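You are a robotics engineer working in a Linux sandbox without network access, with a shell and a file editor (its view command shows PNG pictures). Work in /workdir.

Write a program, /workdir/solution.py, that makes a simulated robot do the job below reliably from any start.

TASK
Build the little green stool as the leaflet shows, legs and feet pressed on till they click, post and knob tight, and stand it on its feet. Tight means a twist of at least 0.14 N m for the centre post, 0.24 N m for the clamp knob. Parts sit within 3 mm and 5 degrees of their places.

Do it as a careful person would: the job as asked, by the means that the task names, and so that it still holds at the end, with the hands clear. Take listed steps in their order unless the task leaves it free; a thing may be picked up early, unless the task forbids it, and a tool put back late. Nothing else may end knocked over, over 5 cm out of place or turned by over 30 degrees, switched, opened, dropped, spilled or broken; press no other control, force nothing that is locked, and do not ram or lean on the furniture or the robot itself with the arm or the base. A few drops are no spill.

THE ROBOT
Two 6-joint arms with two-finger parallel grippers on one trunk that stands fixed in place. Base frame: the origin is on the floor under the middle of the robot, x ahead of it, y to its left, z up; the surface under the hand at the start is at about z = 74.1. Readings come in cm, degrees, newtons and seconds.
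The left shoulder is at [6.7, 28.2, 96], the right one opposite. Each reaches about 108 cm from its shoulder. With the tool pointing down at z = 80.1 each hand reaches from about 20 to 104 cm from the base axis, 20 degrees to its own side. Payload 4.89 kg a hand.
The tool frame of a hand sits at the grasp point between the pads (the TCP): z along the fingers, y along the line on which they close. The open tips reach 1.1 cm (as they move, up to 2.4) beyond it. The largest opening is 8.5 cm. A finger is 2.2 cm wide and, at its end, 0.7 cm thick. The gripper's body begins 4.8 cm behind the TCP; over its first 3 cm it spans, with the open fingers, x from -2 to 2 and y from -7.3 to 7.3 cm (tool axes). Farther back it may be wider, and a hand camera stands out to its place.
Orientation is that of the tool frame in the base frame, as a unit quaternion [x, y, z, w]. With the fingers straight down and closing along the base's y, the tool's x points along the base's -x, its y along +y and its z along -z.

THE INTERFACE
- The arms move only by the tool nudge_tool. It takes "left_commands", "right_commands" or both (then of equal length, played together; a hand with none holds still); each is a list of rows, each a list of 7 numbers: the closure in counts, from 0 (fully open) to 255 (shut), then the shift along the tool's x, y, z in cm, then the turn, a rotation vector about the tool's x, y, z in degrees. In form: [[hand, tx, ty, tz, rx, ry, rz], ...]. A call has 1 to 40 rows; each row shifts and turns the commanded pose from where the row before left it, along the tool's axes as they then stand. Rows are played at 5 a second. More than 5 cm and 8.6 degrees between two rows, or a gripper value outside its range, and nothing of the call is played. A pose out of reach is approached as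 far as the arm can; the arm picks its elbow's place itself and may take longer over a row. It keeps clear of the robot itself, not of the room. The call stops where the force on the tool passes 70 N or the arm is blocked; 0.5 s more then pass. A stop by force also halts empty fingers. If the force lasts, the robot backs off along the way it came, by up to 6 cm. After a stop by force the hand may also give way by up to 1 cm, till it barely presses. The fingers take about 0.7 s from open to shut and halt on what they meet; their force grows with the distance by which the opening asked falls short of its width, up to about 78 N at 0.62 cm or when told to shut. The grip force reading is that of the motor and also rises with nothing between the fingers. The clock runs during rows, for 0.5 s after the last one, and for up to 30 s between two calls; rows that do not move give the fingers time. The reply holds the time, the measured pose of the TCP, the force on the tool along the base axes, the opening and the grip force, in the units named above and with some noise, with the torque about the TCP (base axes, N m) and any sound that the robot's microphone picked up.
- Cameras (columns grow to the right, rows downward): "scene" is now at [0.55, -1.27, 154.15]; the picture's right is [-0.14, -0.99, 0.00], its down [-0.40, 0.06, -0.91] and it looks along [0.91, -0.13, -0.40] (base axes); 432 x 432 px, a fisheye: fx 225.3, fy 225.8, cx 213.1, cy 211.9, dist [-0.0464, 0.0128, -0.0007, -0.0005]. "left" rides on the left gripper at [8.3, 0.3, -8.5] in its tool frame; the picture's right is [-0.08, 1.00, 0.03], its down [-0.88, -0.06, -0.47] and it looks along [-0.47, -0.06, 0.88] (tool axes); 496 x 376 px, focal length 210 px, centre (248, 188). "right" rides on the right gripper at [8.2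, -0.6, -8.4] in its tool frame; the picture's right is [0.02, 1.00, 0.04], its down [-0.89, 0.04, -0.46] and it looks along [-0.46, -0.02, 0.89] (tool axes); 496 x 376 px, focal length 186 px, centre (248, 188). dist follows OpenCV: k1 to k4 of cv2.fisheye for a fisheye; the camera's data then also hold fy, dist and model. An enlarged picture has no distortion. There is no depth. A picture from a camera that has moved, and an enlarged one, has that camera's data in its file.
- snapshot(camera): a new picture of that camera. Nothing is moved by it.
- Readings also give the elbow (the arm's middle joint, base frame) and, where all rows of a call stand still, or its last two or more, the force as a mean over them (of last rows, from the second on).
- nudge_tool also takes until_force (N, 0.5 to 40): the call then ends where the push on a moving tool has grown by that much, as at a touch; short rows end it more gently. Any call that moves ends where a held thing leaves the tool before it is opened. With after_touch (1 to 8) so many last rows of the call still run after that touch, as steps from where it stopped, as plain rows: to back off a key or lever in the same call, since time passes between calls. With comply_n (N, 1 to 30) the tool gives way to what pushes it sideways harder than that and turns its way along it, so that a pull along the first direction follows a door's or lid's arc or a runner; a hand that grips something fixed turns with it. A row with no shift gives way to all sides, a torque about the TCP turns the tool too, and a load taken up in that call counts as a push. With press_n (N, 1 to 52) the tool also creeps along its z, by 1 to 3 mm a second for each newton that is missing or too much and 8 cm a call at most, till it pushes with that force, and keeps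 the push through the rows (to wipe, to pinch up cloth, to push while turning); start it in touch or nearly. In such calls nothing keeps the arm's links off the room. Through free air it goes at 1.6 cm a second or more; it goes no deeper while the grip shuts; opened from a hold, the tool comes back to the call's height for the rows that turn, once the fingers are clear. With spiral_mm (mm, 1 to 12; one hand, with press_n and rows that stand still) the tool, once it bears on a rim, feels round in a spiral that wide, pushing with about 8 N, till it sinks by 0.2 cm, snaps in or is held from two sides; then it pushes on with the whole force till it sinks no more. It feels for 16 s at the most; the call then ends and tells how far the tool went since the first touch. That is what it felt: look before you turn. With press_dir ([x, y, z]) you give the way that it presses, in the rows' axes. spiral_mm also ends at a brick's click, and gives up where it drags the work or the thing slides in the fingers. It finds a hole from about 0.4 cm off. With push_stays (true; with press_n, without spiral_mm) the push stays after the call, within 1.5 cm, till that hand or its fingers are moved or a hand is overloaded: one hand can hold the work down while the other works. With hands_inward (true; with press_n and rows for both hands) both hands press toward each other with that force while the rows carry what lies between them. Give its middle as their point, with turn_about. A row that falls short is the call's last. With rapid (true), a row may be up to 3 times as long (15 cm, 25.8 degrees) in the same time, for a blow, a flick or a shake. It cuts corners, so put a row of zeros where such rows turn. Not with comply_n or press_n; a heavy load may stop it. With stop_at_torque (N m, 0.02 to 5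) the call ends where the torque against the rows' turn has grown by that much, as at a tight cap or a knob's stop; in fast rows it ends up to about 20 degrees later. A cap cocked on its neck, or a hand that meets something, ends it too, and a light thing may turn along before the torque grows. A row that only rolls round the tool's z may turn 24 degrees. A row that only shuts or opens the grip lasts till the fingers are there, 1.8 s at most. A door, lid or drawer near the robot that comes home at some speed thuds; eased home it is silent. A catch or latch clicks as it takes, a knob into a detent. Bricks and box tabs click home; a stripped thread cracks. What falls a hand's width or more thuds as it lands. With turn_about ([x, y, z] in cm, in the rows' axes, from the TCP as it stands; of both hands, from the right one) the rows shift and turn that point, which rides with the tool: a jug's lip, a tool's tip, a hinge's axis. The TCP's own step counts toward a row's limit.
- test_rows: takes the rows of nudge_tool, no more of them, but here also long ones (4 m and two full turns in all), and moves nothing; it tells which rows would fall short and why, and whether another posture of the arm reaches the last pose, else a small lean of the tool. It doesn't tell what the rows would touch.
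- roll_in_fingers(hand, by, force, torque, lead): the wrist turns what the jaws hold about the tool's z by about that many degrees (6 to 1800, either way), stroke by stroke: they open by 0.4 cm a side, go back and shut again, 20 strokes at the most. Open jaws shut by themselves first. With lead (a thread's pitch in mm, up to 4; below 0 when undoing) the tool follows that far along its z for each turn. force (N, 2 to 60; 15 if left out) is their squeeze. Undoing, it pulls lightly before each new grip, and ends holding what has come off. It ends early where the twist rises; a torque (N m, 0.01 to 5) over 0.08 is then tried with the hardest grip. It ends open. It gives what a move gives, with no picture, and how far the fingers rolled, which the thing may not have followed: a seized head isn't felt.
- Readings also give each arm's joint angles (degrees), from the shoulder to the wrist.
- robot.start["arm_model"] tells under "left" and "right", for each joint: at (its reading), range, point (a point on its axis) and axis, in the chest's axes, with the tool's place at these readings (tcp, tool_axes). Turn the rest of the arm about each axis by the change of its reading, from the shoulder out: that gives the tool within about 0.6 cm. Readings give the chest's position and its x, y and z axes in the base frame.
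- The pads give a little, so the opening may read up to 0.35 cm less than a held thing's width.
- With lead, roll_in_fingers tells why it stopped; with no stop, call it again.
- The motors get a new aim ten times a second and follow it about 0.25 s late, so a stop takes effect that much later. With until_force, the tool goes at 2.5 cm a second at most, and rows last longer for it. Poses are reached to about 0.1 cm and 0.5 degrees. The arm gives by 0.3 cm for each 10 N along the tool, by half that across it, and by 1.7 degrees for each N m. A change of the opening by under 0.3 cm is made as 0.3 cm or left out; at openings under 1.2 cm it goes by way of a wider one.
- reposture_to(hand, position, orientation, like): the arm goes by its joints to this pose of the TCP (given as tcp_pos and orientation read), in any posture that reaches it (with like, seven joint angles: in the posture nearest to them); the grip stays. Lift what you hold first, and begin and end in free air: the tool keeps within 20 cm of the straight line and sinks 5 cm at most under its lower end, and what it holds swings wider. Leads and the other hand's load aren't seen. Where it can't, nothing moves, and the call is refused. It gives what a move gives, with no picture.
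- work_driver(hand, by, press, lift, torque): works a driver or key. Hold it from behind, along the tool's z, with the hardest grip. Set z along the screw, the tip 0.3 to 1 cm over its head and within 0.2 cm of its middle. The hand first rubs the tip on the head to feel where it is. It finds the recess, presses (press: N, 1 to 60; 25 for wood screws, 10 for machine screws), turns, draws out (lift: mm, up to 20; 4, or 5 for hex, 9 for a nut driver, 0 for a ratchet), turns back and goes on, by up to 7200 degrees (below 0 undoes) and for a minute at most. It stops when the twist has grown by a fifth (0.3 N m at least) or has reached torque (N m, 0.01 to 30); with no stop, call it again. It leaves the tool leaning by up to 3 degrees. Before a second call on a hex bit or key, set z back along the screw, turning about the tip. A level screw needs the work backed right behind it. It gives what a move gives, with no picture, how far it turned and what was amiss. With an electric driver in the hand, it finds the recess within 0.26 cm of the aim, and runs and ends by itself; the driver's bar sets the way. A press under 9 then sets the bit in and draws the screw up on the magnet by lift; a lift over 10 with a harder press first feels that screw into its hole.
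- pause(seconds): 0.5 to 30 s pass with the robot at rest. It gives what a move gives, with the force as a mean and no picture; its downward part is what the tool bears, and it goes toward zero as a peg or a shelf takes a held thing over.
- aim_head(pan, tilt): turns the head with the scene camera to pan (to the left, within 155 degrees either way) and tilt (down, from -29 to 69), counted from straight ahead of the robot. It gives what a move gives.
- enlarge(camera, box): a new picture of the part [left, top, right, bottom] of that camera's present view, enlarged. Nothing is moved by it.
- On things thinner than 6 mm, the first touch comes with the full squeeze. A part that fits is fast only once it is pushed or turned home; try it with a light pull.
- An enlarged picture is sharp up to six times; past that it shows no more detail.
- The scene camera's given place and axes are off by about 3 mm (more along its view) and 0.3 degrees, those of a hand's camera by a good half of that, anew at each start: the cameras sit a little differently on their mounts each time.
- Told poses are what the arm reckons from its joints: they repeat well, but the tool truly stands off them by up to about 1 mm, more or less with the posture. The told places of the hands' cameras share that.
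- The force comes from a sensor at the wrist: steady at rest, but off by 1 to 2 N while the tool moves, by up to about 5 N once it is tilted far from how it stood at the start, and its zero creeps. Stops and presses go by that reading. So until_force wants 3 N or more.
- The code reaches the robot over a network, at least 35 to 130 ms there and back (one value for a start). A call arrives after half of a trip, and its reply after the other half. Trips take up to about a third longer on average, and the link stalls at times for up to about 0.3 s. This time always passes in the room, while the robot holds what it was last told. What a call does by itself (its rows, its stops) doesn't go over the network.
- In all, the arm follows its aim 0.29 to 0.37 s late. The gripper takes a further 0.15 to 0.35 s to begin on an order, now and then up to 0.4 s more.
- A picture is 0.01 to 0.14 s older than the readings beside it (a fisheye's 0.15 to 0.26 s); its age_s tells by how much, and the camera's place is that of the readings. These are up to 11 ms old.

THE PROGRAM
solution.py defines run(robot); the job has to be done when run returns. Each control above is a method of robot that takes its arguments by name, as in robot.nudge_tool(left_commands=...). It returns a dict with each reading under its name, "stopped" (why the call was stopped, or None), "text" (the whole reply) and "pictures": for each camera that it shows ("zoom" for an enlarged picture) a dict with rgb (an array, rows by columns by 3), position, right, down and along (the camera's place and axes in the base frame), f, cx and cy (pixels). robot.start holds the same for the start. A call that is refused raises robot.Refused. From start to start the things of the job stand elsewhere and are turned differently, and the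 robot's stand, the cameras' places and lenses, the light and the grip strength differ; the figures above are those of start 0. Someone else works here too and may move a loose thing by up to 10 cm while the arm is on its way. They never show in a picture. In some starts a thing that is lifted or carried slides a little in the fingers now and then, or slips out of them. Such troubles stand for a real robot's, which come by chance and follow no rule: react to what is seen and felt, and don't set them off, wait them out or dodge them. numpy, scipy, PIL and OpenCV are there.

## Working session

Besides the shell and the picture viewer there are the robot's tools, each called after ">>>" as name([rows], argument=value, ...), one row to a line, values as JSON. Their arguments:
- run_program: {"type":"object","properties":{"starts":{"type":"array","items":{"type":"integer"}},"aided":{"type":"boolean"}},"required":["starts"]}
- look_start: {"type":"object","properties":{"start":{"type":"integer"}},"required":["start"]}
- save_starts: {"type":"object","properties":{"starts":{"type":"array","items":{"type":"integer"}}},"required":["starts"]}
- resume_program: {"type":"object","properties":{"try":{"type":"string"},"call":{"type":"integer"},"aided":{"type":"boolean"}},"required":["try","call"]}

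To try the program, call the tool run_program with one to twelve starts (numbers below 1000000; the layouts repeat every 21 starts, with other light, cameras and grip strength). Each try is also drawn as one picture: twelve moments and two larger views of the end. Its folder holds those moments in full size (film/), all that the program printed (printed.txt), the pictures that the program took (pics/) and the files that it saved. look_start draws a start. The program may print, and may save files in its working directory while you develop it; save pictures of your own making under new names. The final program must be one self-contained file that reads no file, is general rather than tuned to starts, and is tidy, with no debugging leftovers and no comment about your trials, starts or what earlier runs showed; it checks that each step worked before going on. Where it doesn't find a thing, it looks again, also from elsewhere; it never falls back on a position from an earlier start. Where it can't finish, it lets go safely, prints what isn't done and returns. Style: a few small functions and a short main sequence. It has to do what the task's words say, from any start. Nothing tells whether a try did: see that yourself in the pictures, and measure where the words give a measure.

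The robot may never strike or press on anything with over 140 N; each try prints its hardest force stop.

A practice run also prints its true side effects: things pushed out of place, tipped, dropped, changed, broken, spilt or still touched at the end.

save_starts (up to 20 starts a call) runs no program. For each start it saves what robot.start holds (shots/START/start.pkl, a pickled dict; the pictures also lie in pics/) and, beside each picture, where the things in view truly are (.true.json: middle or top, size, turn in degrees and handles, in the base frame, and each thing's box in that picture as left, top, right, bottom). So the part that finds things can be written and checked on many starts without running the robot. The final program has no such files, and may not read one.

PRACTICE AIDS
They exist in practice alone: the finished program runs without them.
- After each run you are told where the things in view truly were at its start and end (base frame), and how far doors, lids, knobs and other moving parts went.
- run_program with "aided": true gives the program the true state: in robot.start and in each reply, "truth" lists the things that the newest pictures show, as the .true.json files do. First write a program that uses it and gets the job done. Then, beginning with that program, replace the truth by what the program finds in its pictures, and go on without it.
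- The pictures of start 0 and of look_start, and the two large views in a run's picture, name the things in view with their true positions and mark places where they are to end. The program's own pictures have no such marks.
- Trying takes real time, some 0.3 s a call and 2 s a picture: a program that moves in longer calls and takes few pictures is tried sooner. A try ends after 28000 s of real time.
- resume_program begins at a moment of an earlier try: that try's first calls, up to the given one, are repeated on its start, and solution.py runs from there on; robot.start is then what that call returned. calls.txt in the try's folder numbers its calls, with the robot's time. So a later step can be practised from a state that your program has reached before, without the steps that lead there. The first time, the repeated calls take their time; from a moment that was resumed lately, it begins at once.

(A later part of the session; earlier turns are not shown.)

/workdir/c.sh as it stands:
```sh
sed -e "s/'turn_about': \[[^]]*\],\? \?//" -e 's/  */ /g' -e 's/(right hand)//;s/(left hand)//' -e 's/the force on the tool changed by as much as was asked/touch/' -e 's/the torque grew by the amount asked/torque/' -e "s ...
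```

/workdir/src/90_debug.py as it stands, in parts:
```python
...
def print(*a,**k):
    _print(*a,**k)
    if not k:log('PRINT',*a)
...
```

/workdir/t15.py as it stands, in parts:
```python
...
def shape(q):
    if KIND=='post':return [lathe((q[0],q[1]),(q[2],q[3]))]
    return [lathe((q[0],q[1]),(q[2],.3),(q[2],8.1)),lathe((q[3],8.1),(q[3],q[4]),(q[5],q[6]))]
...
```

View /tmp/m.png

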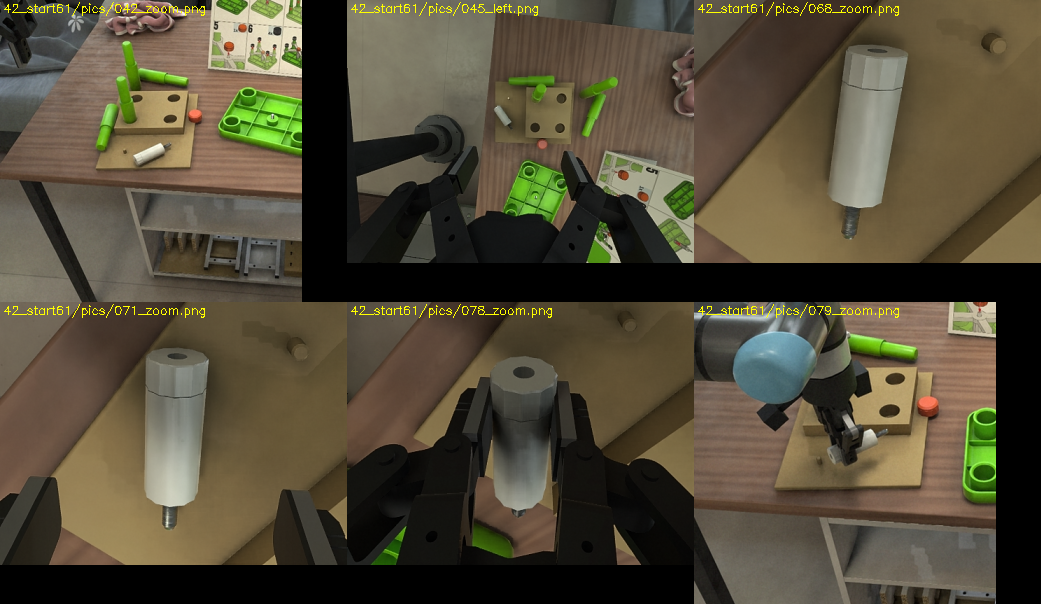

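```bash
cd /workdir && python - <<'E'
import cv2,numpy as np
ims=[]
for f in ['01_23s','02_76s','03_103s','04_132s']:
    i=cv2.imread(f'runs/042_start61/film/{f}.png');print(i.shape)
    h,w=i.shape[:2]
    c=i[int(h*.3):int(h*.6),int(w*.28):int(w*.55)]
    ims.append(cv2.resize(c,None,fx=3,fy=3,interpolation=cv2.INTER_CUBIC))
cv2.imwrite('/tmp/m.png',np.hstack(ims))
E
```

```text
(400, 640, 3)
(400, 640, 3)
(400, 640, 3)
(400, 640, 3)
```

View /tmp/m.png

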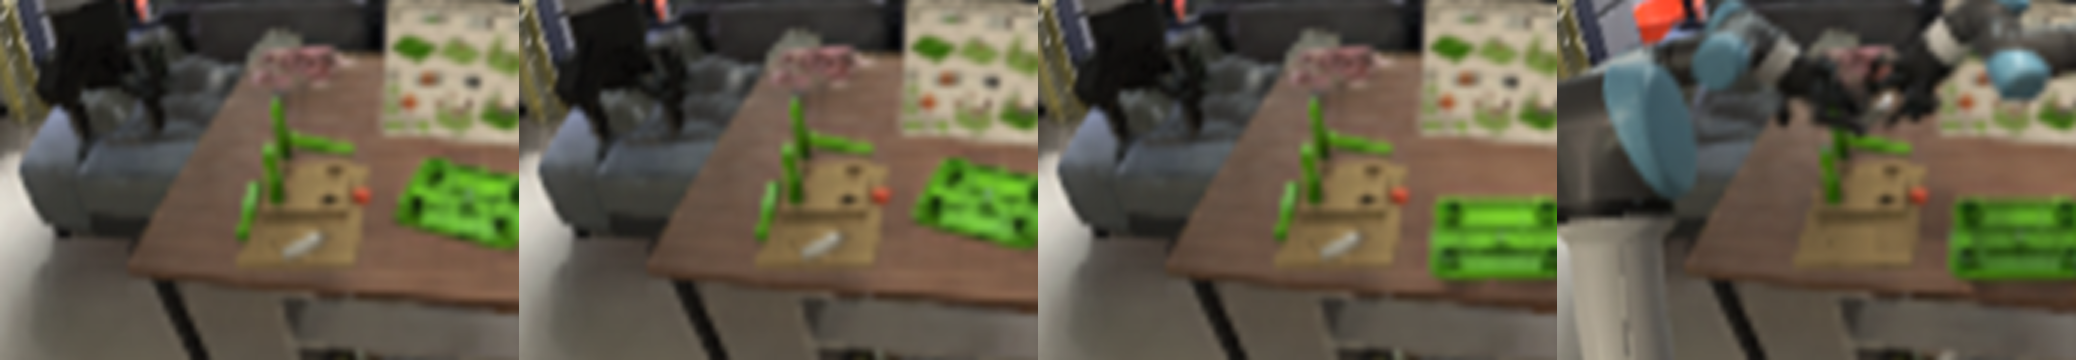

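```bash
cd /workdir && cat runs/042_start61/log.txt | sh c.sh 150 | sed -n '/real 802/,$p' | grep -v '^ #\|^ foot\|^ brace\|^ knob' | head -40; for s in 60 65 68 70 59 64; do echo "--- $s"; grep -B9 'PRINT Mishap' runs/042_start$s/log.txt | sh c.sh 150 | grep -v '^--' | tail -n 24; done
```

```text
== mount leg real 802
GRASP right seat [79.74 -6.31 82.58] [-0. -0. -1.] w5.8 held [0. 0. 8.65]
== pick real 803
GRASP left leg [107.01 35.23 77.43] [ 0.46 -0.52 -0.72] w7.8 held [ 4.29 0. -2.56]
SEEN leg [108.13 33.33 75.52] ax[-0.02 -1. 0.01] q0.92 ERR[-0.07 0.13 -0.08] tilt90/90 q2 0.94 
PRINT Mishap: there is no way to take a leg.
== free_hands real 813
SURVEY table 74.01 scale 1.037 
 seat [79.74 -6.31 75.83] ax[0. 0. 1.] q0.70 ERR[ 0.04 -0.11 -0.07] tilt0/0 yaw-0.3 
 leg [107.76 32.97 76.25] ax[-0.01 -1. -0.01] q0.69 ERR[-0.44 -0.23 0.65] tilt91/90 
STRAY leg [87.35 -6.58 75.84] ax[-0.02 -1. 0.01] q0.39 ERR[ 0.95 -8.58 -6.06] tilt89/0
== mount leg real 877
== pick real 877
GRASP right leg [88.59 -5.29 76.98] [ 0. 0.15 -0.99] w4.8 held [-5.9 0. 2.1]
PRINT Mishap: the right hand missed the leg.
== free_hands real 905
SURVEY table 74.01 scale 1.037 
 seat [79.49 -6.61 75.83] ax[0. 0. 1.] q0.69 ERR[-0.01 -0.11 -0.07] tilt0/0 yaw-1.3 
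 leg [107.6 33.12 76.32] ax[-0. -1. -0.01] q0.65 ERR[-0.6 -0.08 0.72] tilt91/90 
STRAY None
== mount leg real 966
GRASP right seat [79.49 -6.61 82.59] [-0. -0. -1.] w5.8 held [-0. 0. 8.65]
== pick real 966
GRASP left leg [106.87 36.91 77.5 ] [ 0.46 -0.51 -0.73] w7.8 held [ 3.21 0. -1.52]
SEEN leg [108.13 33.35 75.52] ax[-0.02 -1. 0.01] q0.94 ERR[-0.07 0.15 -0.08] tilt90/90 q2 0.95 
PRINT Mishap: there is no way to take a leg.
== free_hands real 979
SURVEY table 74.01 scale 1.037 
 seat [79.47 -6.67 75.83] ax[0. 0. 1.] q0.75 ERR[-0.03 -0.17 -0.07] tilt0/0 yaw-0.7 
 leg [107.67 32.88 76.31] ax[-0.01 -1. -0.01] q0.70 ERR[-0.53 -0.32 0.71] tilt90/90 
STRAY leg [87.1 -6.58 75.84] ax[ 0.02 -1. 0.01] q0.38 ERR[ 1.3 -8.58 -6.06] tilt89/0
== mount leg real 1039
== pick real 1039
GRASP right leg [88.28 -5.24 76.98] [-0. 0.15 -0.99] w4.8 held [-5.9 0. 2.1]
PRINT Mishap: the right hand missed the leg.
== free_hands real 1067
SURVEY table 74.01 scale 1.037 
 seat [78.35 -7. 75.83] ax[0. 0. 1.] q0.73 ERR[ 0.05 -0.1 -0.07] tilt0/0 yaw-0.5 
 leg [107.77 32.98 76.25] ax[-0.01 -1. -0.01] q0.70 ERR[-0.43 -0.22 0.65] tilt91/90 
STRAY leg [85.92 -6.71 75.93] ax[ 0.06 -1. 0.01] q0.38 ERR[ 1.62 -8.61 -5.97] tilt89/0
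--- 60
 #422 t772 {until_force: 5} R10 [66.75, -47.82, 78.12] F[0.2, 0.0, -0.2] Mz-0.01 op5.17/0 q7=82
 #423 t773 R1 [66.65, -47.84, 78.13] F[0.2, 0.0, 0.0] Mz-0.01 op3.65/0 q7=82
 #424 t774 R1 [66.65, -47.84, 78.13] F[0.4, -0.2, 0.0] Mz-0.01 op3.15/0 q7=82
 #425 t775 R1 [66.65, -47.84, 78.13] F[0.4, -0.1, 0.0] Mz0.0 op3.15/0 q7=82
 #426 t777 R1 [66.65, -47.84, 78.14] F[0.4, -0.2, -0.1] Mz0.0 op2.85/0 q7=82
 #427 t778 R1 [66.65, -47.84, 78.14] F[0.5, 0.0, 0.0] Mz-0.01 op2.85/0 q7=82
 #428 t778 R1 [66.65, -47.84, 78.14] F[0.4, 0.1, -0.1] Mz0.0 op2.85/0 q7=82
 #429 t779 R1 [66.65, -47.84, 78.14] F[0.5, 0.0, -0.1] Mz-0.01 op2.85/0 q7=82
 #430 t780 R1 [66.65, -47.84, 78.14] F[0.3, -0.4, 0.0] Mz-0.01 op2.85/0 q7=82
PRINT Mishap: the right hand missed the foot.
--- 65
 #388 t742 {until_force: 5} R10 [62.7, -45.79, 77.86] F[-0.2, -0.1, 1.3] Mz0.02 op5.16/0 q7=-17
 #389 t743 R1 [62.7, -45.79, 77.86] F[-0.2, 0.3, 1.0] Mz0.02 op3.56/0 q7=-17
 #390 t744 R1 [62.7, -45.79, 77.87] F[0.1, 0.3, 1.1] Mz0.02 op3.04/0 q7=-17
 #391 t745 R1 [62.7, -45.79, 77.87] F[-0.2, 0.0, 1.1] Mz0.01 op3.04/0 q7=-17
 #392 t747 R1 [62.7, -45.79, 77.86] F[0.1, 0.1, 1.1] Mz0.02 op2.76/0 q7=-17
 #393 t748 R1 [62.7, -45.79, 77.86] F[-0.1, 0.0, 1.4] Mz0.02 op2.76/0 q7=-17
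 #394 t749 R1 [62.7, -45.79, 77.86] F[-0.2, 0.2, 1.1] Mz0.02 op2.76/0 q7=-17
 #395 t750 R1 [62.7, -45.79, 77.87] F[-0.2, 0.0, 1.1] Mz0.01 op2.76/0 q7=-17
 #396 t751 R1 [62.7, -45.79, 77.87] F[-0.2, 0.0, 0.9] Mz0.02 op2.76/0 q7=-17
PRINT Mishap: the right hand missed the foot.
--- 68
 #60 t116 {until_force: 5} L10 [72.69, 28.94, 78.34] F[0.6, 0.4, 0.8] Mz-0.01 op4.32/0 q7=87 stopped in row 8 : touch
 #61 t118 L4 [72.67, 28.93, 78.58] F[0.8, 0.0, -0.4] Mz-0.02 op4.32/0 q7=87
 #62 t119 L1 [72.67, 28.92, 78.57] F[0.7, 0.3, -0.2] Mz-0.02 op2.8/0 q7=87
 #63 t121 L1 [72.68, 28.92, 78.58] F[0.5, 0.0, -0.1] Mz-0.01 op4.32/0 q7=87
 #64 t122 {until_force: 9} L6 [72.7, 28.93, 78.36] F[-0.7, -0.6, 1.2] Mz-0.01 op4.32/0 q7=87 stopped in row 4 : touch
PRINT Mishap: the fingers met something beside the post.
 #106 t196 {until_force: 5} R10 [72.73, -0.92, 83.04] F[0.1, 0.3, 1.0] Mz0.02 op2.52/64 q7=-152 stopped in row 5 : touch
 #107 t206 {press_n: 12, spiral_mm: 6} R8 [72.39, -1.06, 81.89] F[-0.8, -1.0, 1.7] Mz0.02 op2.52/64 q7=-152 the right tool went since the first touch:
 #108 t216 {press_n: 10, stop_at_torque: 0.11200000000000002} R39 [72.69, -1.36, 81.56] F[3.6, -1.6, 10.1] Mz0.03 op2.52/64 q7=159
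 #109 t217 R4 [72.56, -1.39, 81.56] F[0.2, -0.4, -0.2] Mz0.01 op2.52/64 q7=159
 #110 t219 R4 [72.59, -1.39, 82.75] F[-0.2, -0.6, -0.8] Mz0.0 op2.52/64 q7=159
 #113 t221 R4 [72.52, -1.37, 81.57] F[-0.1, 0.2, -0.2] Mz0.0 op2.52/64 q7=159
 #114 t222 R1 [72.52, -1.38, 81.57] F[-0.2, 0.2, -0.1] Mz0.0 op4.36/0 q7=159
PRINT Mishap: the seat has shifted.
 #536 t1013 {until_force: 5} R10 [73.0, -33.3, 77.23] F[-0.2, -2.2, 0.1] Mz0.03 op5.2/0 q7=76
 #537 t1015 R1 [73.0, -33.3, 77.23] F[-0.4, -2.2, 0.2] Mz0.03 op3.48/0 q7=76
 #538 t1016 R1 [73.0, -33.3, 77.23] F[-0.7, -2.0, -0.1] Mz0.02 op3.0/0 q7=76
 #539 t1017 R1 [73.0, -33.3, 77.23] F[-0.1, -1.6, 0.1] Mz0.02 op3.0/0 q7=76
 #540 t1019 R1 [73.0, -33.3, 77.23] F[-0.6, -2.1, 0.1] Mz0.02 op2.68/0 q7=76
 #541 t1020 R1 [73.0, -33.3, 77.23] F[-0.7, -1.9, -0.1] Mz0.03 op2.68/0 q7=76
 #542 t1021 R1 [73.0, -33.3, 77.23] F[-0.4, -2.4, 0.3] Mz0.03 op2.68/0 q7=76
 #543 t1022 R1 [73.0, -33.3, 77.23] F[-0.1, -2.3, 0.1] Mz0.03 op2.68/0 q7=76
 #544 t1023 R1 [73.0, -33.3, 77.23] F[-0.6, -2.2, 0.4] Mz0.03 op2.68/0 q7=76
PRINT Mishap: the right hand missed the foot.
--- 70
 #446 t822 {until_force: 5} R10 [77.82, -40.92, 77.29] F[0.3, 1.1, 1.1] Mz-0.01 op5.11/0 q7=89
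 #447 t823 R1 [77.82, -40.92, 77.28] F[0.1, 1.0, 1.2] Mz-0.01 op3.43/0 q7=89
 #448 t824 R1 [77.82, -40.92, 77.28] F[0.0, 1.1, 1.5] Mz-0.01 op2.9/0 q7=89
 #449 t825 R1 [77.82, -40.92, 77.28] F[0.0, 1.0, 1.3] Mz-0.01 op2.9/0 q7=89
 #450 t826 R1 [77.82, -40.92, 77.28] F[0.3, 1.0, 1.4] Mz0.0 op2.62/0 q7=89
 #451 t827 R1 [77.82, -40.92, 77.28] F[0.1, 0.9, 1.3] Mz-0.01 op2.62/0 q7=89
 #452 t828 R1 [77.82, -40.92, 77.28] F[0.1, 0.9, 1.1] Mz-0.01 op2.62/0 q7=89
 #453 t829 R1 [77.82, -40.92, 77.28] F[0.2, 0.9, 1.2] Mz0.0 op2.62/0 q7=89
 #454 t830 R1 [77.82, -40.92, 77.28] F[0.1, 1.1, 1.3] Mz-0.01 op2.62/0 q7=89
PRINT Mishap: the right hand missed the foot.
--- 59
 #237 t423 L5 [98.58, 10.76, 84.22] F[-1.2, 0.3, 0.9] Mz0.07 op6.51/0 q7=-36
SEEN leg [102.55 5.07 76.26] ax[ 0.36 -0.93 0.01] q0.93 ERR[-0.05 0.17 -0.04] tilt89/90 q2 0.96 
GRASP left leg [100.97 8.4 77.47] [ 0.36 -0.4 -0.84] w6.4 held [ 3.74 0. -0.86]
 #239 t424 L2 [98.25, 11.38, 83.79] F[-1.9, 0.3, 1.6] Mz0.13 op6.51/0 q7=-37
 #240 t425 L3 [99.61, 9.83, 80.53] F[-2.1, -0.1, 0.9] Mz0.15 op6.51/0 q7=-36
 #241 t428 {until_force: 5} L10 [100.9, 8.38, 77.5] F[-1.3, 0.0, 1.1] Mz0.11 op6.51/0 q7=-35
 #242 t430 L1 [100.96, 8.42, 77.68] F[-1.7, -0.4, 3.3] Mz0.13 op3.35/57 q7=-35
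PRINT Mishap: the left hand missed the leg.
--- 64
SEAT seat [ 72.03 -10.27 75.93] ax[0. 0. 1.] q0.83 ERR[-0.07 0.13 -0.07] tilt0/0 yaw0.0
 #216 t414 R2 [65.95, -18.79, 90.65] F[-0.1, -0.1, -0.4] Mz0.02 op2.36/54 q7=113
 #217 t415 R2 [65.95, -18.78, 90.65] F[0.0, -0.3, -0.5] Mz0.01 op2.36/53 q7=113
HOME [ 66.01 -18.81 86.74]
 #218 t417 {until_force: 5} R17 [66.02, -18.86, 89.58] F[0.1, -0.6, 1.0] Mz0.03 op2.36/54 q7=113 stopped in row 7 : touch
 #219 t434 {press_n: 12, spiral_mm: 6} R8 [66.24, -18.34, 89.42] F[-1.5, -0.1, 7.1] Mz-0.03 op2.36/54 q7=114 the right tool went since the first touch
 #220 t436 R4 [66.24, -18.34, 89.42] F[0.1, -0.3, -0.1] Mz0.0 op2.36/54 q7=114
 #221 t437 R2 [66.3, -18.35, 90.92] F[0.2, -0.3, -0.9] Mz-0.01 op2.36/54 q7=114
PRINT Mishap: the leg did not go on.
```

```bash
cd /workdir && cat src/80_steps.py
```

```text
# ---------------------------------------------------------------- handling

def pinch(arm, width):
    """Closes lightly on something soft, by degrees, till the grip is steady. Returns the opening."""
    forces = [0.0]
    for squeeze in (-0.2, 0.3, 0.3) + (0.62,) * 5:
        if min(forces[-2:]) < 7.5 or np.ptp(forces[-2:]) > 3:
            arm.grip(width - squeeze)
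            forces.append(arm.reading('gripper_force'))
    return arm.reading('opening')


def close_on(arm, part):
    """Shuts the fingers, lightly on a rubber foot, and checks that they have the part. Returns it as it is held."""
    held = gripped(part, arm.pose)
    width = (LENGTH if part.kind in CAPS and abs(held.axis[1]) > 0.8 else WIDTH)[part.kind] * part.scale
    opening = pinch(arm, width) if part.kind == 'foot' else arm.grip()
    if arm.empty or not 0.55 * width < opening < width + 0.27:
        raise Failed(f'the {arm.name} hand missed the {part.kind}')
    return held


def reach_round(bench, arm, part, T):
    """Brings the open fingers down round a part, nudging it to their middle if they stop short.

    What still stops them is noted as a snag.
    """
    arm.move(backed(T, 5.5 if part.upright and LENGTH[part.kind] > 5 else 3.7))
    if arm.feel(T, 5, 0.4) and 0.6 < apart(arm.pose, T) < 2.6:
        arm.rise(0.2)
        for width in (WIDTH[part.kind] + 0.3, arm.width):
            arm.grip(width)
        arm.feel(T, 9)
    if apart(arm.pose, T) > 0.8:
        tips = [(0, side * (arm.width / 2 + 0.35), tip_reach(arm.width)) for side in (-1, 1)]
        bench.snags += [Part('snag', pose(tip), 1.0) for tip in placed(arm.pose, tips)]
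        raise Failed(f'the fingers met something beside the {part.kind}')


def pick(bench, parts, places=()):
    """Lifts one of these parts off the table, and returns the arm that holds it."""
    part, arm, T, width = choose_grasp(bench.arms, parts, bench.things + bench.snags, places)
    if part is not bench.stray:
        arm.width = max(width, 6.5)
        part = bench.inspect(arm, part, T)
        part, arm, T, width = choose_grasp(bench.arms, [part], bench.things + bench.snags, places)
    arm.width = width
    bench.go(arm, backed(T, 7.5))
    reach_round(bench, arm, part, T)
    arm.held = close_on(arm, part)
    bench.loose, bench.snags = [other for other in bench.loose if other is not part], []
    for at in bench.seat.vacant(part.kind) if places else ():
        if apart(part.pose, bench.seat.place(at)) < 1.5 and holds_fast(bench, arm):
            bench.seat.fitted += ((part.kind, at),)
            arm.release()
            raise Failed(f'the {part.kind} was taken for loose, but it is fast in its place')
    way_out = [moved(arm.pose, Z), backed(moved(arm.pose, Z), 9)] if part is bench.stray else [moved(arm.pose, 4 * Z)]
    arm.move(*map(arm.drawn_in, way_out), step=1.2)
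    return arm


def set_down(bench, arm):
    """Lowers the load onto a free spot till the table bears it, lets go and draws back. Returns it as it lies."""
    T = choose_spot(arm, arm.held, arm.pose, bench.things)
    bench.go(arm, moved(T, 2.5 * Z))
    arm.feel(moved(T, -0.8 * Z), 4 + 3 * (arm.held.kind == 'seat'), 0.2)
    part = arm.held.carried(arm.pose)
    if part.kind == 'seat':
        bench.seat = settled(part, bench.table)
    else:
        bench.loose.append(part)
    arm.release()
    arm.move(backed(arm.pose, 5))
    return part


def bring_near(bench):
    """Moves the seat nearer, if it is too far to be worked on from above and there is a better spot."""
    def remoteness(seat):
        return max(np.hypot(*(seat.point(at) - bench.rig.right.base)[:2]) for at in seat.vacant('foot'))

    def gain():
        with contextlib.suppress(Failed):
            seat, arm, T, _ = choose_grasp(bench.arms, [bench.seat], bench.things, ())
            goal = choose_spot(arm, gripped(seat, T), T, bench.others)
            return remoteness(seat) - remoteness(seat.carried(goal @ inverse(T)))
        return 0

    if remoteness(bench.seat) > 86 and gain() > 2.5:
        set_down(bench, pick(bench, [bench.seat]))


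def hand_over(bench, giver, places):
    """Passes the load to the other hand, which takes it from another side."""
    taker = giver.other

    def second_grasp():
        options = [(0.1 * rank + 3 * (not can_fit(taker, gripped(giver.held, T), places)), T)
                   for rank, T in enumerate(second_grasps(giver.held))]
        return cheapest(options, lambda T: 0, f'hand the {giver.held.kind} over')[0]

    T = choose_meeting(giver, second_grasp(), bench.seat, bench.others)
    bench.go(giver, moved(T, (bench.headroom(giver, T) - T[2, 3]) * Z))
    taker.width = WIDTH[giver.held.kind] + SLACK
    bench.rig.travel({taker: backed(taker.unwound(giver.pose @ second_grasp()), 9)})
    bench.review_load(giver, [bench.eyes[taker]])
    T = taker.unwound(giver.pose @ second_grasp())
    taker.move(backed(T, 5.5))
    if taker.feel(T, 8, 0.5):
        raise Failed('the hands did not meet as planned')
    taker.held = close_on(taker, giver.held.carried(giver.pose))
    giver.release()
    giver.move(backed(giver.pose, 6))
    return taker


def fetch(bench, kind):
    """Gets a part of this kind into a hand, held so that it can be fitted."""
    places = [bench.seat.place(at) for at in bench.seat.vacant(kind)]
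    arm = next((arm for arm in bench.arms if arm.held), None) or pick(bench, bench.find(kind), places)
    for _ in range(6):
        bench.review_load(arm)
        if can_fit(arm, arm.held, places):
            return arm
        if second_grasps(arm.held):
            arm = hand_over(bench, arm, places)
        else:
            arm = pick(bench, [set_down(bench, arm)], places)
    raise Failed(f'no good hold on the {kind} was found')


# ---------------------------------------------------------------- fitting

# How far above its place a part first meets what it goes onto, and the twist that makes it tight (N m).
LEAD = dict(post=1.25, leg=3.2, brace=6.25, knob=1.0, foot=1.45)
TIGHT = dict(post=0.14, knob=0.24)
STROKE = 320


def line_up(bench, arm, at):
    """Holds the load just over its place, after a look at both. Returns the tool's pose with the load home."""
    kind, obstacles = arm.held.kind, Obstacles(bench.things)
    hover = (LEAD[kind] + 1.5) * Z

    def in_view(T):
        across = T[:2, 0]
        return abs(across @ unit(T[:2, 3])) + across @ (T[:3, 3] - bench.seat.middle)[:2] / 20

    def wound_up(T):
        return abs(arm.posture(T)[0][3] - arm.side * STROKE / 2) / 30

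    def surcharge(T):
        return obstacles.arm_cost(arm, [moved(T, Z), moved(T, hover)], WIDTH[kind] + SLACK)

    def best(cost):
        options = [(cost(T), T) for T in fitting_poses(arm.held, bench.seat.place(at))]
        return cheapest(options, surcharge, f'fit the {kind}')[0]

    bench.go(arm, moved(best(in_view), hover))
    bench.review_load(arm)
    if kind in TIGHT:
        bench.go(arm, moved(best(wound_up), hover))
    bench.review_seat(arm)
    home = best(lambda T: angle(T[:3, 0], arm.pose[:3, 0]))
    arm.move(moved(home, (LEAD[kind] + 0.7) * Z))
    arm.tare()
    return home


def enter(arm, home):
    """Lowers the load, feels round for the way in if it stops on a rim, and tells whether it went in."""
    rim = home[2, 3] + LEAD[arm.held.kind] - min(1.2, 0.4 * LEAD[arm.held.kind])
    arm.feel(moved(home, -0.3 * Z), 5, 0.25)
    if arm.pose[2, 3] > rim:
        arm.press(12, spiral_mm=6)
    return arm.pose[2, 3] < rim


def holds_fast(bench, arm):
    """Lifts the load a little, and tells whether the seat comes along."""
    arm.ease()
    low = arm.pose
    arm.move(moved(low, 1.2 * Z), step=0.5)
    seen = fit(bench.seat.carried(pose(0.5 * Z)), bench.seat_views(arm), (0.5, 0.5, 1, 2, 2, 5), 1.3)
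    arm.move(low, step=0.5)
    if seen.quality < 0.42:
        arm.release()
        raise Failed('the seat has shifted')
    return (seen.pose @ inverse(bench.seat.pose) @ low - low)[2, 3] > 0.45


def stroke(arm, held, force):
    """Turns a part clockwise as far as the wrist goes, and tells whether its twist stopped that."""
    count = int(np.clip((arm.side * arm.posture(arm.pose)[0][3] + STROKE / 2) / 8, 1, 40))
    return arm.press(force, [arm.row(spin=-8 * held.axis)] * count, turn_about=held.middle.tolist(),
                     stop_at_torque=0.8 * TIGHT[held.kind])


def screw_on(bench, arm, home):
    """Sets the load on its stud and turns it once round. Tells whether the thread has caught."""
    if arm.held.kind == 'knob':
        arm.feel(home, 4, 0.2)
    elif not enter(arm, home):
        return False
    stroke(arm, arm.held, 10)
    return holds_fast(bench, arm)


def comes_tight(arm, kind):
    """Twists on by degrees, pushing ever harder, and tells whether the twist gets well past the one asked."""
    twist = 0.0
    for force in np.linspace(10, 24, 18):
        if twist < 1.8 * TIGHT[kind]:
            arm.press(force, [arm.row(), arm.row(spin=1.3 * Z)] + [arm.row()] * 3)
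            twist = max(twist, arm.strain[1])
    return twist > 1.25 * TIGHT[kind]


def tighten(bench, kind):
    """Screws a part down, stroke by stroke, till it is tight. The push keeps the seat from turning along."""
    part = Part(kind, bench.seat.place(STEPS[kind][0]), bench.seat.scale)
    T = pose(part.point(GRIP[kind][0] * Z) + (TIPS + 0.2) * Z, DOWN)
    arm = min(bench.arms, key=lambda arm: apart(arm.pose, T) + 100 * (not arm.reaches(T, 1)))
    arm.width = WIDTH[kind] + SLACK
    T = arm.rolls(T, arm.side * STROKE / 2)[-1]
    bench.go(arm, backed(T, 5))
    if arm.feel(T, 5, 0.5):
        raise Failed(f'the fingers did not get round the {kind}')
    if arm.grip() < 1.5:
        bench.seat.fitted = bench.seat.fitted[:-1]
        raise Failed(f'the {kind} is not in its place')
    for _ in range(12):
        arm.tare()
        tight = stroke(arm, close_on(arm, part), 16) and comes_tight(arm, kind)
        arm.ease()
        arm.release()
        if tight:
            bench.tight.add(kind)
            return arm.move(backed(arm.pose, 5))
        arm.move(*arm.rolls(pose(T[:3, 3], frame(-Z, arm.pose[:3, 0])), arm.side * STROKE / 2))
    raise Failed(f'the {kind} does not come tight')


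def push_top(arm, part):
    """Pushes on a part's top with the shut fingertips, and a little harder if it does not click."""
    clicks = arm.rig.clicks
    edge = [-np.clip(8 * arm.pose[2, 0], -1, 1), 0, tip_reach(0)]
    top = moved(arm.pose, part.point(LENGTH[part.kind] * Z) - placed(arm.pose, edge))
    arm.move(moved(top, 1.5 * Z))
    arm.grip()
    if arm.feel(moved(top, -0.5 * Z)):
        arm.press(52)
        if arm.rig.clicks == clicks:
            arm.rise(-0.45)
        arm.ease()
    arm.move(moved(top, 1.5 * Z))


def press_on(bench, arm, home):
    """Presses the load on till it clicks: a leg in the fingers, a foot or a stubborn leg by its top."""
    clicks, part = arm.rig.clicks, arm.held.carried(home)
    if not enter(arm, home):
        return False
    for force in (30, 52):
        if part.kind == 'leg' and arm.rig.clicks == clicks:
            arm.press(force)
    if arm.rig.clicks == clicks:
        arm.ease()
        arm.release()
        push_top(arm, part)
    if arm.rig.clicks > clicks:
        return True
    arm.grip(WIDTH[part.kind] + SLACK)
    arm.feel(home)
    arm.held = close_on(arm, part)
    return holds_fast(bench, arm)


def lay_on(_, arm, home):
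    """Lowers the brace over the legs, and tells whether it is down on the post."""
    return enter(arm, home) and arm.pose[2, 3] < home[2, 3] + 0.7


FASTEN = dict(post=screw_on, leg=press_on, brace=lay_on, knob=screw_on, foot=press_on)


def mount(bench, kind):
    """Fetches one part and fits it, at the vacant place that the other arm would reach worst."""
    if not bench.loads and bench.stray not in bench.loose:
        bring_near(bench)
    arm = fetch(bench, kind)
    at = max((at for at in bench.seat.vacant(kind) if can_fit(arm, arm.held, [bench.seat.place(at)])),
             key=lambda at: np.linalg.norm(bench.seat.point(at) - arm.other.base))
    for _ in range(3):
        done = FASTEN[kind](bench, arm, line_up(bench, arm, at))
        bench.seat.fitted += ((kind, at),) * bool(done)
        arm.ease()
        if done and arm.held:
            arm.release()
        arm.move(moved(arm.pose, (4 if done else 1.5) * Z))
        if done:
            return
    if kind in CAPS:  # Their ends look much alike: one that won't go on may be upside down.
        arm.held = arm.held.reversed()
    raise Failed(f'the {kind} did not go on')


def quarter_turn(bench):
    """Lays the stool on its side, or rolls it from there onto its feet and lets it down on an open finger."""
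    arm, grip, carried, rolled = choose_quarter_turn(bench.arms, bench.seat, bench.others)
    arm.width, width, poses = 4.8, WIDTH['leg'] if bench.seat.upright else 2.4, guiding(rolled, grip)
    bench.go(arm, backed(bench.seat.pose @ grip, 5))
    bench.review_seat(arm)
    if arm.feel(bench.seat.pose @ grip, 6, 0.5) or abs(arm.grip() - width) > 0.5:
        raise Failed(f'the {arm.name} hand missed the stool')
    arm.held = bench.seat.at(inverse(grip))
    arm.move(*(stage.pose @ grip for stage in carried), step=1.0)
    arm.feel(moved(poses[0], -0.8 * Z), 7, 0.2)
    for start, goal in zip(poses, poses[1:4]):
        arm.press(6, arm.rows([goal], 0.7, start))
    arm.release()
    bench.seat = rolled[-1]
    arm.move(*poses[4:], backed(poses[-1], 5), step=0.8)
    bench.survey(VANTAGES[0])


# ---------------------------------------------------------------- the job

def free_hands(bench, keep_parts=False):
    """Opens the empty hands and draws them back, and sets down what the others hold."""
    for arm in bench.arms:
        if not arm.held and arm.pose[2, 3] < bench.table + 32:
            arm.release()
            arm.move(arm.drawn_in(backed(arm.pose, 6)))
    for arm in bench.arms:
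        if arm.held and (arm.held.kind == 'seat' or not keep_parts):
            set_down(bench, arm)


def remaining(bench):
    """What is still to be done, in the leaflet's order: a name, a step and its arguments."""
    steps = [] if bench.calibrated else [('find the parts', Bench.calibrate)]
    for kind in STEPS:
        steps += [(f'fit a {kind}', mount, kind)] * len(bench.seat.vacant(kind))
        if kind in TIGHT and kind not in bench.tight:
            steps.append((f'tighten the {kind}', tighten, kind))
    return steps + ([] if bench.seat.axis[2] < -0.9 else [('stand the stool on its feet', quarter_turn)])


def run(robot):
    bench, mishaps = Bench(Rig(robot)), 0
    for _ in range(50):
        if not remaining(bench) or mishaps > 8:
            break
        try:
            if mishaps:
                free_hands(bench, keep_parts=mishaps != 4)
                if bench.calibrated:
                    bench.take_stock()
            for _, step, *arguments in remaining(bench)[:1]:
                step(bench, *arguments)
            mishaps = 0
        except Failed as mishap:
            print(f'Mishap: {mishap}.')
            mishaps += 1
    for step in (free_hands, Bench.park):
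        with contextlib.suppress(Failed):
            step(bench)
    undone = ', '.join(name for name, *_ in remaining(bench))
    print(f'Not done: {undone}.' if undone else 'The stool is built and stands on its feet.')
```

```bash
cd /workdir && cat src/70_bench.py; for s in 60 65 68 70; do echo "--- $s"; grep -v '^ *#' runs/042_start$s/log.txt | grep -B3 -A14 'missed the foot' | sh c.sh 130 | grep 'SEEN\|^ foot\|PRINT'; done
```

```text
# ---------------------------------------------------------------- the bench

VANTAGES = (82, 24, 108), (70, 34, 112), (88, 17, 112)
ROUGH = (2, 2, 1, 0, 0, 5)


class Bench:
    """What is known of the table and the things on it, and the looks that keep it up to date."""

    def __init__(self, rig):
        rig.call('aim_head', pan=0, tilt=42)
        self.rig, self.arms, self.vantages = rig, rig.arms, itertools.cycle(VANTAGES)
        self.scene, self.eyes = Camera(rig, 'scene'), {arm: Camera(rig, arm.name, arm) for arm in rig.arms}
        self.centre, self.table = np.array([82.0, -7.0, 75.0]), 74.1
        self.seat, self.fixed, self.loose, self.snags = Part('seat', pose(self.centre), 1.0), [], [], []
        self.calibrated, self.tight, self.stray = False, set(), None

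    @property
    def others(self):
        return self.fixed + self.loose

    @property
    def things(self):
        return self.others + [self.seat] * all(load.kind != 'seat' for load in self.loads)

    @property
    def loads(self):
        return [arm.held.carried(arm.pose) for arm in self.arms if arm.held]

    def headroom(self, arm, goal):
        """The height at which a hand and its load pass over all that is on the way."""
        way, top, hang = arm.way(goal), self.table + (4 if self.fixed else 17), 0
        course = np.array([T[:2, 3] for T in way])
        for body in (body for part in self.things if part.kind != 'leaflet' for body in part.solids()):
            if np.linalg.norm(body[:, None, :2] - course, axis=2).min() < 22:
                top = max(top, body[:, 2].max())
        for T in way:
            lows = [hand_balls(T, arm.width) @ (0, 0, 1, -1)]
            lows += [body[:, 2] for body in arm.held.carried(T).solids()] if arm.held else []
            hang = max(hang, T[2, 3] - np.concatenate(lows).min())
        return top + hang + 2

    def travel(self, goals):
        goals = {arm: goal for arm, goal in goals.items() if np.abs(arm.pose - goal).max() > 0.2}
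        if goals:
            self.rig.travel(goals, max(self.headroom(arm, goal) for arm, goal in goals.items()))

    def go(self, arm, goal):
        """Takes one hand to a pose, with the other out of its way."""
        if apart(arm.pose, goal) < 3 and np.abs(arm.pose - goal)[:3, :3].max() < 0.25:
            return arm.move(goal)
        self.travel({arm.other: arm.other.rest})
        self.travel({arm: goal})

    def park(self):
        self.travel({arm: arm.rest for arm in self.arms})

    def overview(self, vantage):
        """Views of the whole table, from the head and from both hands."""
        (x, y, z), middle = vantage, self.centre[1]
        lookouts = {arm: arm.drawn_in(pose([x, middle + y * arm.side, z], frame(0.45 * arm.side * Y - Z, arm.side * Y)))
                    for arm in self.arms}
        self.travel({arm: lookouts[arm] if arm.held else arm.rest for arm in self.arms})
        views = [self.scene.look(self.loads, [80, middle + 27 * arm.side, self.table], 33) for arm in self.arms]
        for arm in self.arms:
            arm.width = arm.width if arm.held else OPEN
        self.travel(lookouts)
        return views + [eye.look(self.loads) for eye in self.eyes.values()]

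    def circle(self, point, *window):
        """Views of a point from all round."""
        views = []
        for arm, yaws in zip(self.arms, ((70, -70), (-110, 0, 110))):
            for yaw in yaws:
                self.go(arm, arm.drawn_in(pose(point, turn(Z, yaw)) @ pose([-6, 0, 20 if yaw else 26], DOWN)))
                views.append(self.eyes[arm].look((), *window))
        return views

    def feel_table(self):
        """The table's height, from a touch on one of the seat's sockets."""
        obstacles = Obstacles(self.others)
        poses = [pose(self.seat.point([*socket, 3.6]) + TIPS * Z, turn(Z, yaw) @ DOWN)
                 for socket in SOCKETS for yaw in range(0, 360, 30)]
        arm, T = cheapest([(np.linalg.norm(T[:3, 3] - arm.base) / 20, arm, T) for T in poses for arm in self.arms],
                          lambda arm, T: obstacles.arm_cost(arm, [T, backed(T, 3)], 3), 'touch the seat')
        arm.width = 3.0
        self.go(arm, backed(T, 2.5))
        if not arm.feel(backed(T, -1.2), 5, 0.2):
            raise Failed('the seat was not felt where it was seen')
        height = self.table + arm.pose[2, 3] - T[2, 3] - 0.1
        arm.move(backed(T, 4))
        return height

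    def calibrate(self):
        """Finds the seat, and by it the parts' size, the table's height and the cameras' errors."""
        views = self.overview(next(self.vantages))
        guesses = Survey(views, self.table, 1.0).guesses('seat')
        if not guesses:
            raise Failed('the seat is not to be seen')
        seat = fit(guesses[0][1], views, ROUGH, 1.5, calibrate=True)
        views += self.circle(seat.middle)
        seat = fit(seat, views, ROUGH, calibrate=True)
        if seat.quality < 0.5:
            raise Failed('the views of the seat do not agree')
        self.seat, self.centre, self.table = seat, self.centre if self.fixed else seat.middle, seat.pose[2, 3]
        self.survey(VANTAGES[0])
        self.table = seat.pose[2, 3] = self.feel_table()
        self.seat = fit(seat, views, ON_TABLE, 0.6, calibrate=True)
        self.survey(VANTAGES[0])
        self.calibrated = True

    def survey(self, vantage=None):
        """Finds everything on the table anew."""
        search = Survey(self.overview(vantage or next(self.vantages)), self.table, self.seat.scale)
        self.seat = search.find_seat(self.seat)
        if not self.calibrated:
            with search.without([self.seat]):
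                self.fixed = search.surroundings(self.centre)
        self.loose = search.find_loose(self.seat, self.fixed, [load.kind for load in self.loads])

    def take_stock(self):
        """Finds everything anew. A part that is due, but not plainly seen on the table, is sought on the seat."""
        self.survey()
        seat, kind = self.seat, self.seat.due
        plain = [part for part in self.loose
                 if part.kind == kind and part.quality > 0.22 and np.hypot(*(part.middle - seat.middle)[:2]) > 14]
        if kind and not self.loads and len(plain) < len(seat.vacant(kind)):
            views = self.circle(seat.centre, seat.point(5 * Z), 20)
            self.park()
            views.append(self.scene.look((), seat.point(5 * Z), 22))
            self.stray = Cloud(kind, views, seat, self.fixed + plain).find()
            if self.stray:
                self.loose = [part for part in self.loose if gap(part, self.stray) > 1.9] + [self.stray]

    def find(self, kind):
        """The loose parts of a kind, or only the stray one. They are looked for from several places if need be."""
        for _ in VANTAGES:
            parts = [part for part in self.loose if part.kind == kind]
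            if parts:
                return [self.stray] if self.stray in parts else parts
            self.survey()
        raise Failed(f'no {kind} is to be seen')

    def close_up(self, camera, part):
        """An enlarged view of a part, in which the other things of its colour are hidden."""
        radius = 2.3 + np.linalg.norm(np.vstack(part.bodies()) - part.centre, axis=1).max()
        others = self.others if part.kind == 'seat' else self.things + self.seat.fittings()
        alike = [other for other in others if other is not part and TINT.get(other.kind) is TINT[part.kind]]
        return camera.look(alike, part.centre, radius)

    def inspect(self, arm, part, grasp):
        """Two close looks at a part, on the way to taking it."""
        views, aside = [], backed(grasp, 14) @ pose(6 * Y * np.sign((arm.base - grasp[:3, 3]) @ grasp[:3, 1]))
        aside = arm.drawn_in(moved(aside, max(self.headroom(arm, aside) - aside[2, 3], 0) * Z))
        for T in (aside, backed(grasp, 7.5)):
            self.go(arm, T)
            views.append(self.close_up(self.eyes[arm], part))
        seen = refined(part, views, 1.3)
        if fit(seen, views[1:], np.full(6, 0.02), 0.2).quality < 0.3:
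            raise Failed(f'the {part.kind} is no longer where it was seen')
        self.seat, *self.loose = (seen if known is part else known for known in [self.seat] + self.loose)
        return seen

    def review_load(self, arm, helpers=()):
        """Looks at how the load lies in the fingers."""
        load = arm.held.carried(arm.pose)
        views = [self.close_up(camera, load) for camera in (self.eyes[arm], self.scene, *helpers)]
        tilt = 0.3 if load.kind in CAPS else 1
        doubt = np.array((0.2, 0.2, 0.2, 2, 2, 2) if load.kind == 'brace' else (0.02, 0.12, 0.15, tilt, 0.1, 0))
        near, far = fit(load, views, doubt, 0.8), fit(load, views, 7 * doubt, 2.2)
        seen = far if far.quality > near.quality + 0.06 else near
        if seen.quality > 0.32:
            arm.held = seen.carried(inverse(arm.pose))

    def seat_views(self, arm):
        return [self.eyes[arm].look(self.loads), self.scene.look(self.loads, self.seat.centre, 18)]

    def review_seat(self, arm):
        """Looks at where the seat is now, past a hand and its load."""
        seat = refined(self.seat, self.seat_views(arm), 1.5)
        if seat.quality < 0.3:
            raise Failed('the seat is no longer where it was seen')
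        self.seat = seat
--- 60
SEEN foot [ 66.71 -47.81 76.67] ax[ 0. -0.01 1. ] q0.97 ERR[ 0.01 -0.01 0.07] tilt1/0 q2 0.97 hole 0.03 -1.00
PRINT Mishap: the right hand missed the foot.
 foot [ 68.14 -26.71 76.78] ax[ 0.04 -0. 1. ] q0.58 ERR[0.14 0.09 0.18] tilt2/0 
 foot [ 70.8 -33.8 76.74] ax[0.06 0.01 1. ] q0.54 ERR[0.2 0.1 0.14] tilt4/0 
 foot [ 68.73 -40.29 76.74] ax[0.04 0.01 1. ] q0.53 ERR[0.23 0.11 0.14] tilt2/0
SEEN foot [ 68.49 -40.45 76.55] ax[0.03 0.01 1. ] q0.95 ERR[-0.01 -0.05 -0.05] tilt2/0 q2 0.98 hole 0.04 -1.00
--- 65
SEEN foot [ 62.69 -45.83 76.36] ax[ 0.03 -0.01 1. ] q0.96 ERR[-0.11 0.07 -0.14] tilt2/0 q2 0.97 hole 0.04 -1.00
PRINT Mishap: the right hand missed the foot.
 foot [ 65.92 -50.56 76.67] ax[-0.01 -0. 1. ] q0.44 ERR[0.12 0.24 0.17] tilt1/0 
 foot [ 65.08 -30.32 76.6 ] ax[0.09 0. 1. ] q0.44 ERR[0.18 0.08 0.1 ] tilt5/0 
 foot [ 65.92 -35.84 76.63] ax[ 0.01 -0.04 1. ] q0.40 ERR[0.12 0.16 0.13] tilt2/0 
 foot [ 68.86 -41.94 76.57] ax[ 0.01 -0.06 1. ] q0.38 ERR[0.16 0.16 0.07] tilt4/0
SEEN foot [ 65.7 -50.72 76.45] ax[ 0.01 -0. 1. ] q0.98 ERR[-0.1 0.08 -0.05] tilt1/0 q2 0.99 hole 0.04 -1.00
--- 68
SEEN foot [ 73.01 -33.36 75.68] ax[-0. 0.01 1. ] q0.95 ERR[-0.09 0.04 0.08] tilt1/0 q2 0.95 hole 0.04 -1.00
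PRINT Mishap: the right hand missed the foot.
 foot [ 70.06 -20.57 75.79] ax[ 0.08 -0. 1. ] q0.60 ERR[0.06 0.03 0.19] tilt5/0 
 foot [ 72.84 -41.46 75.78] ax[0.05 0.02 1. ] q0.53 ERR[0.04 0.24 0.18] tilt3/0
SEEN foot [ 72.72 -41.73 75.62] ax[-0. 0.01 1. ] q0.96 ERR[-0.08 -0.03 0.02] tilt0/0 q2 0.98 hole 0.04 -1.00
--- 70
SEEN foot [ 77.9 -40.82 75.79] ax[ 0. -0.03 1. ] q0.98 ERR[-0.1 -0.02 -0.11] tilt2/0 q2 0.98 hole 0.04 -1.00
PRINT Mishap: the right hand missed the foot.
 foot [ 79.84 -33.11 75.94] ax[ 0.12 -0.01 0.99] q0.34 ERR[0.14 0.19 0.04] tilt7/0 
 foot [ 82.05 -46.8 75.87] ax[0.07 0.05 1. ] q0.28 ERR[ 0.25 0.3 -0.03] tilt5/0
SEEN foot [ 79.54 -33.26 75.93] ax[-0. 0. 1.] q0.96 ERR[-0.16 0.04 0.03] tilt0/0 q2 0.98 hole 0.05 -1.00
```

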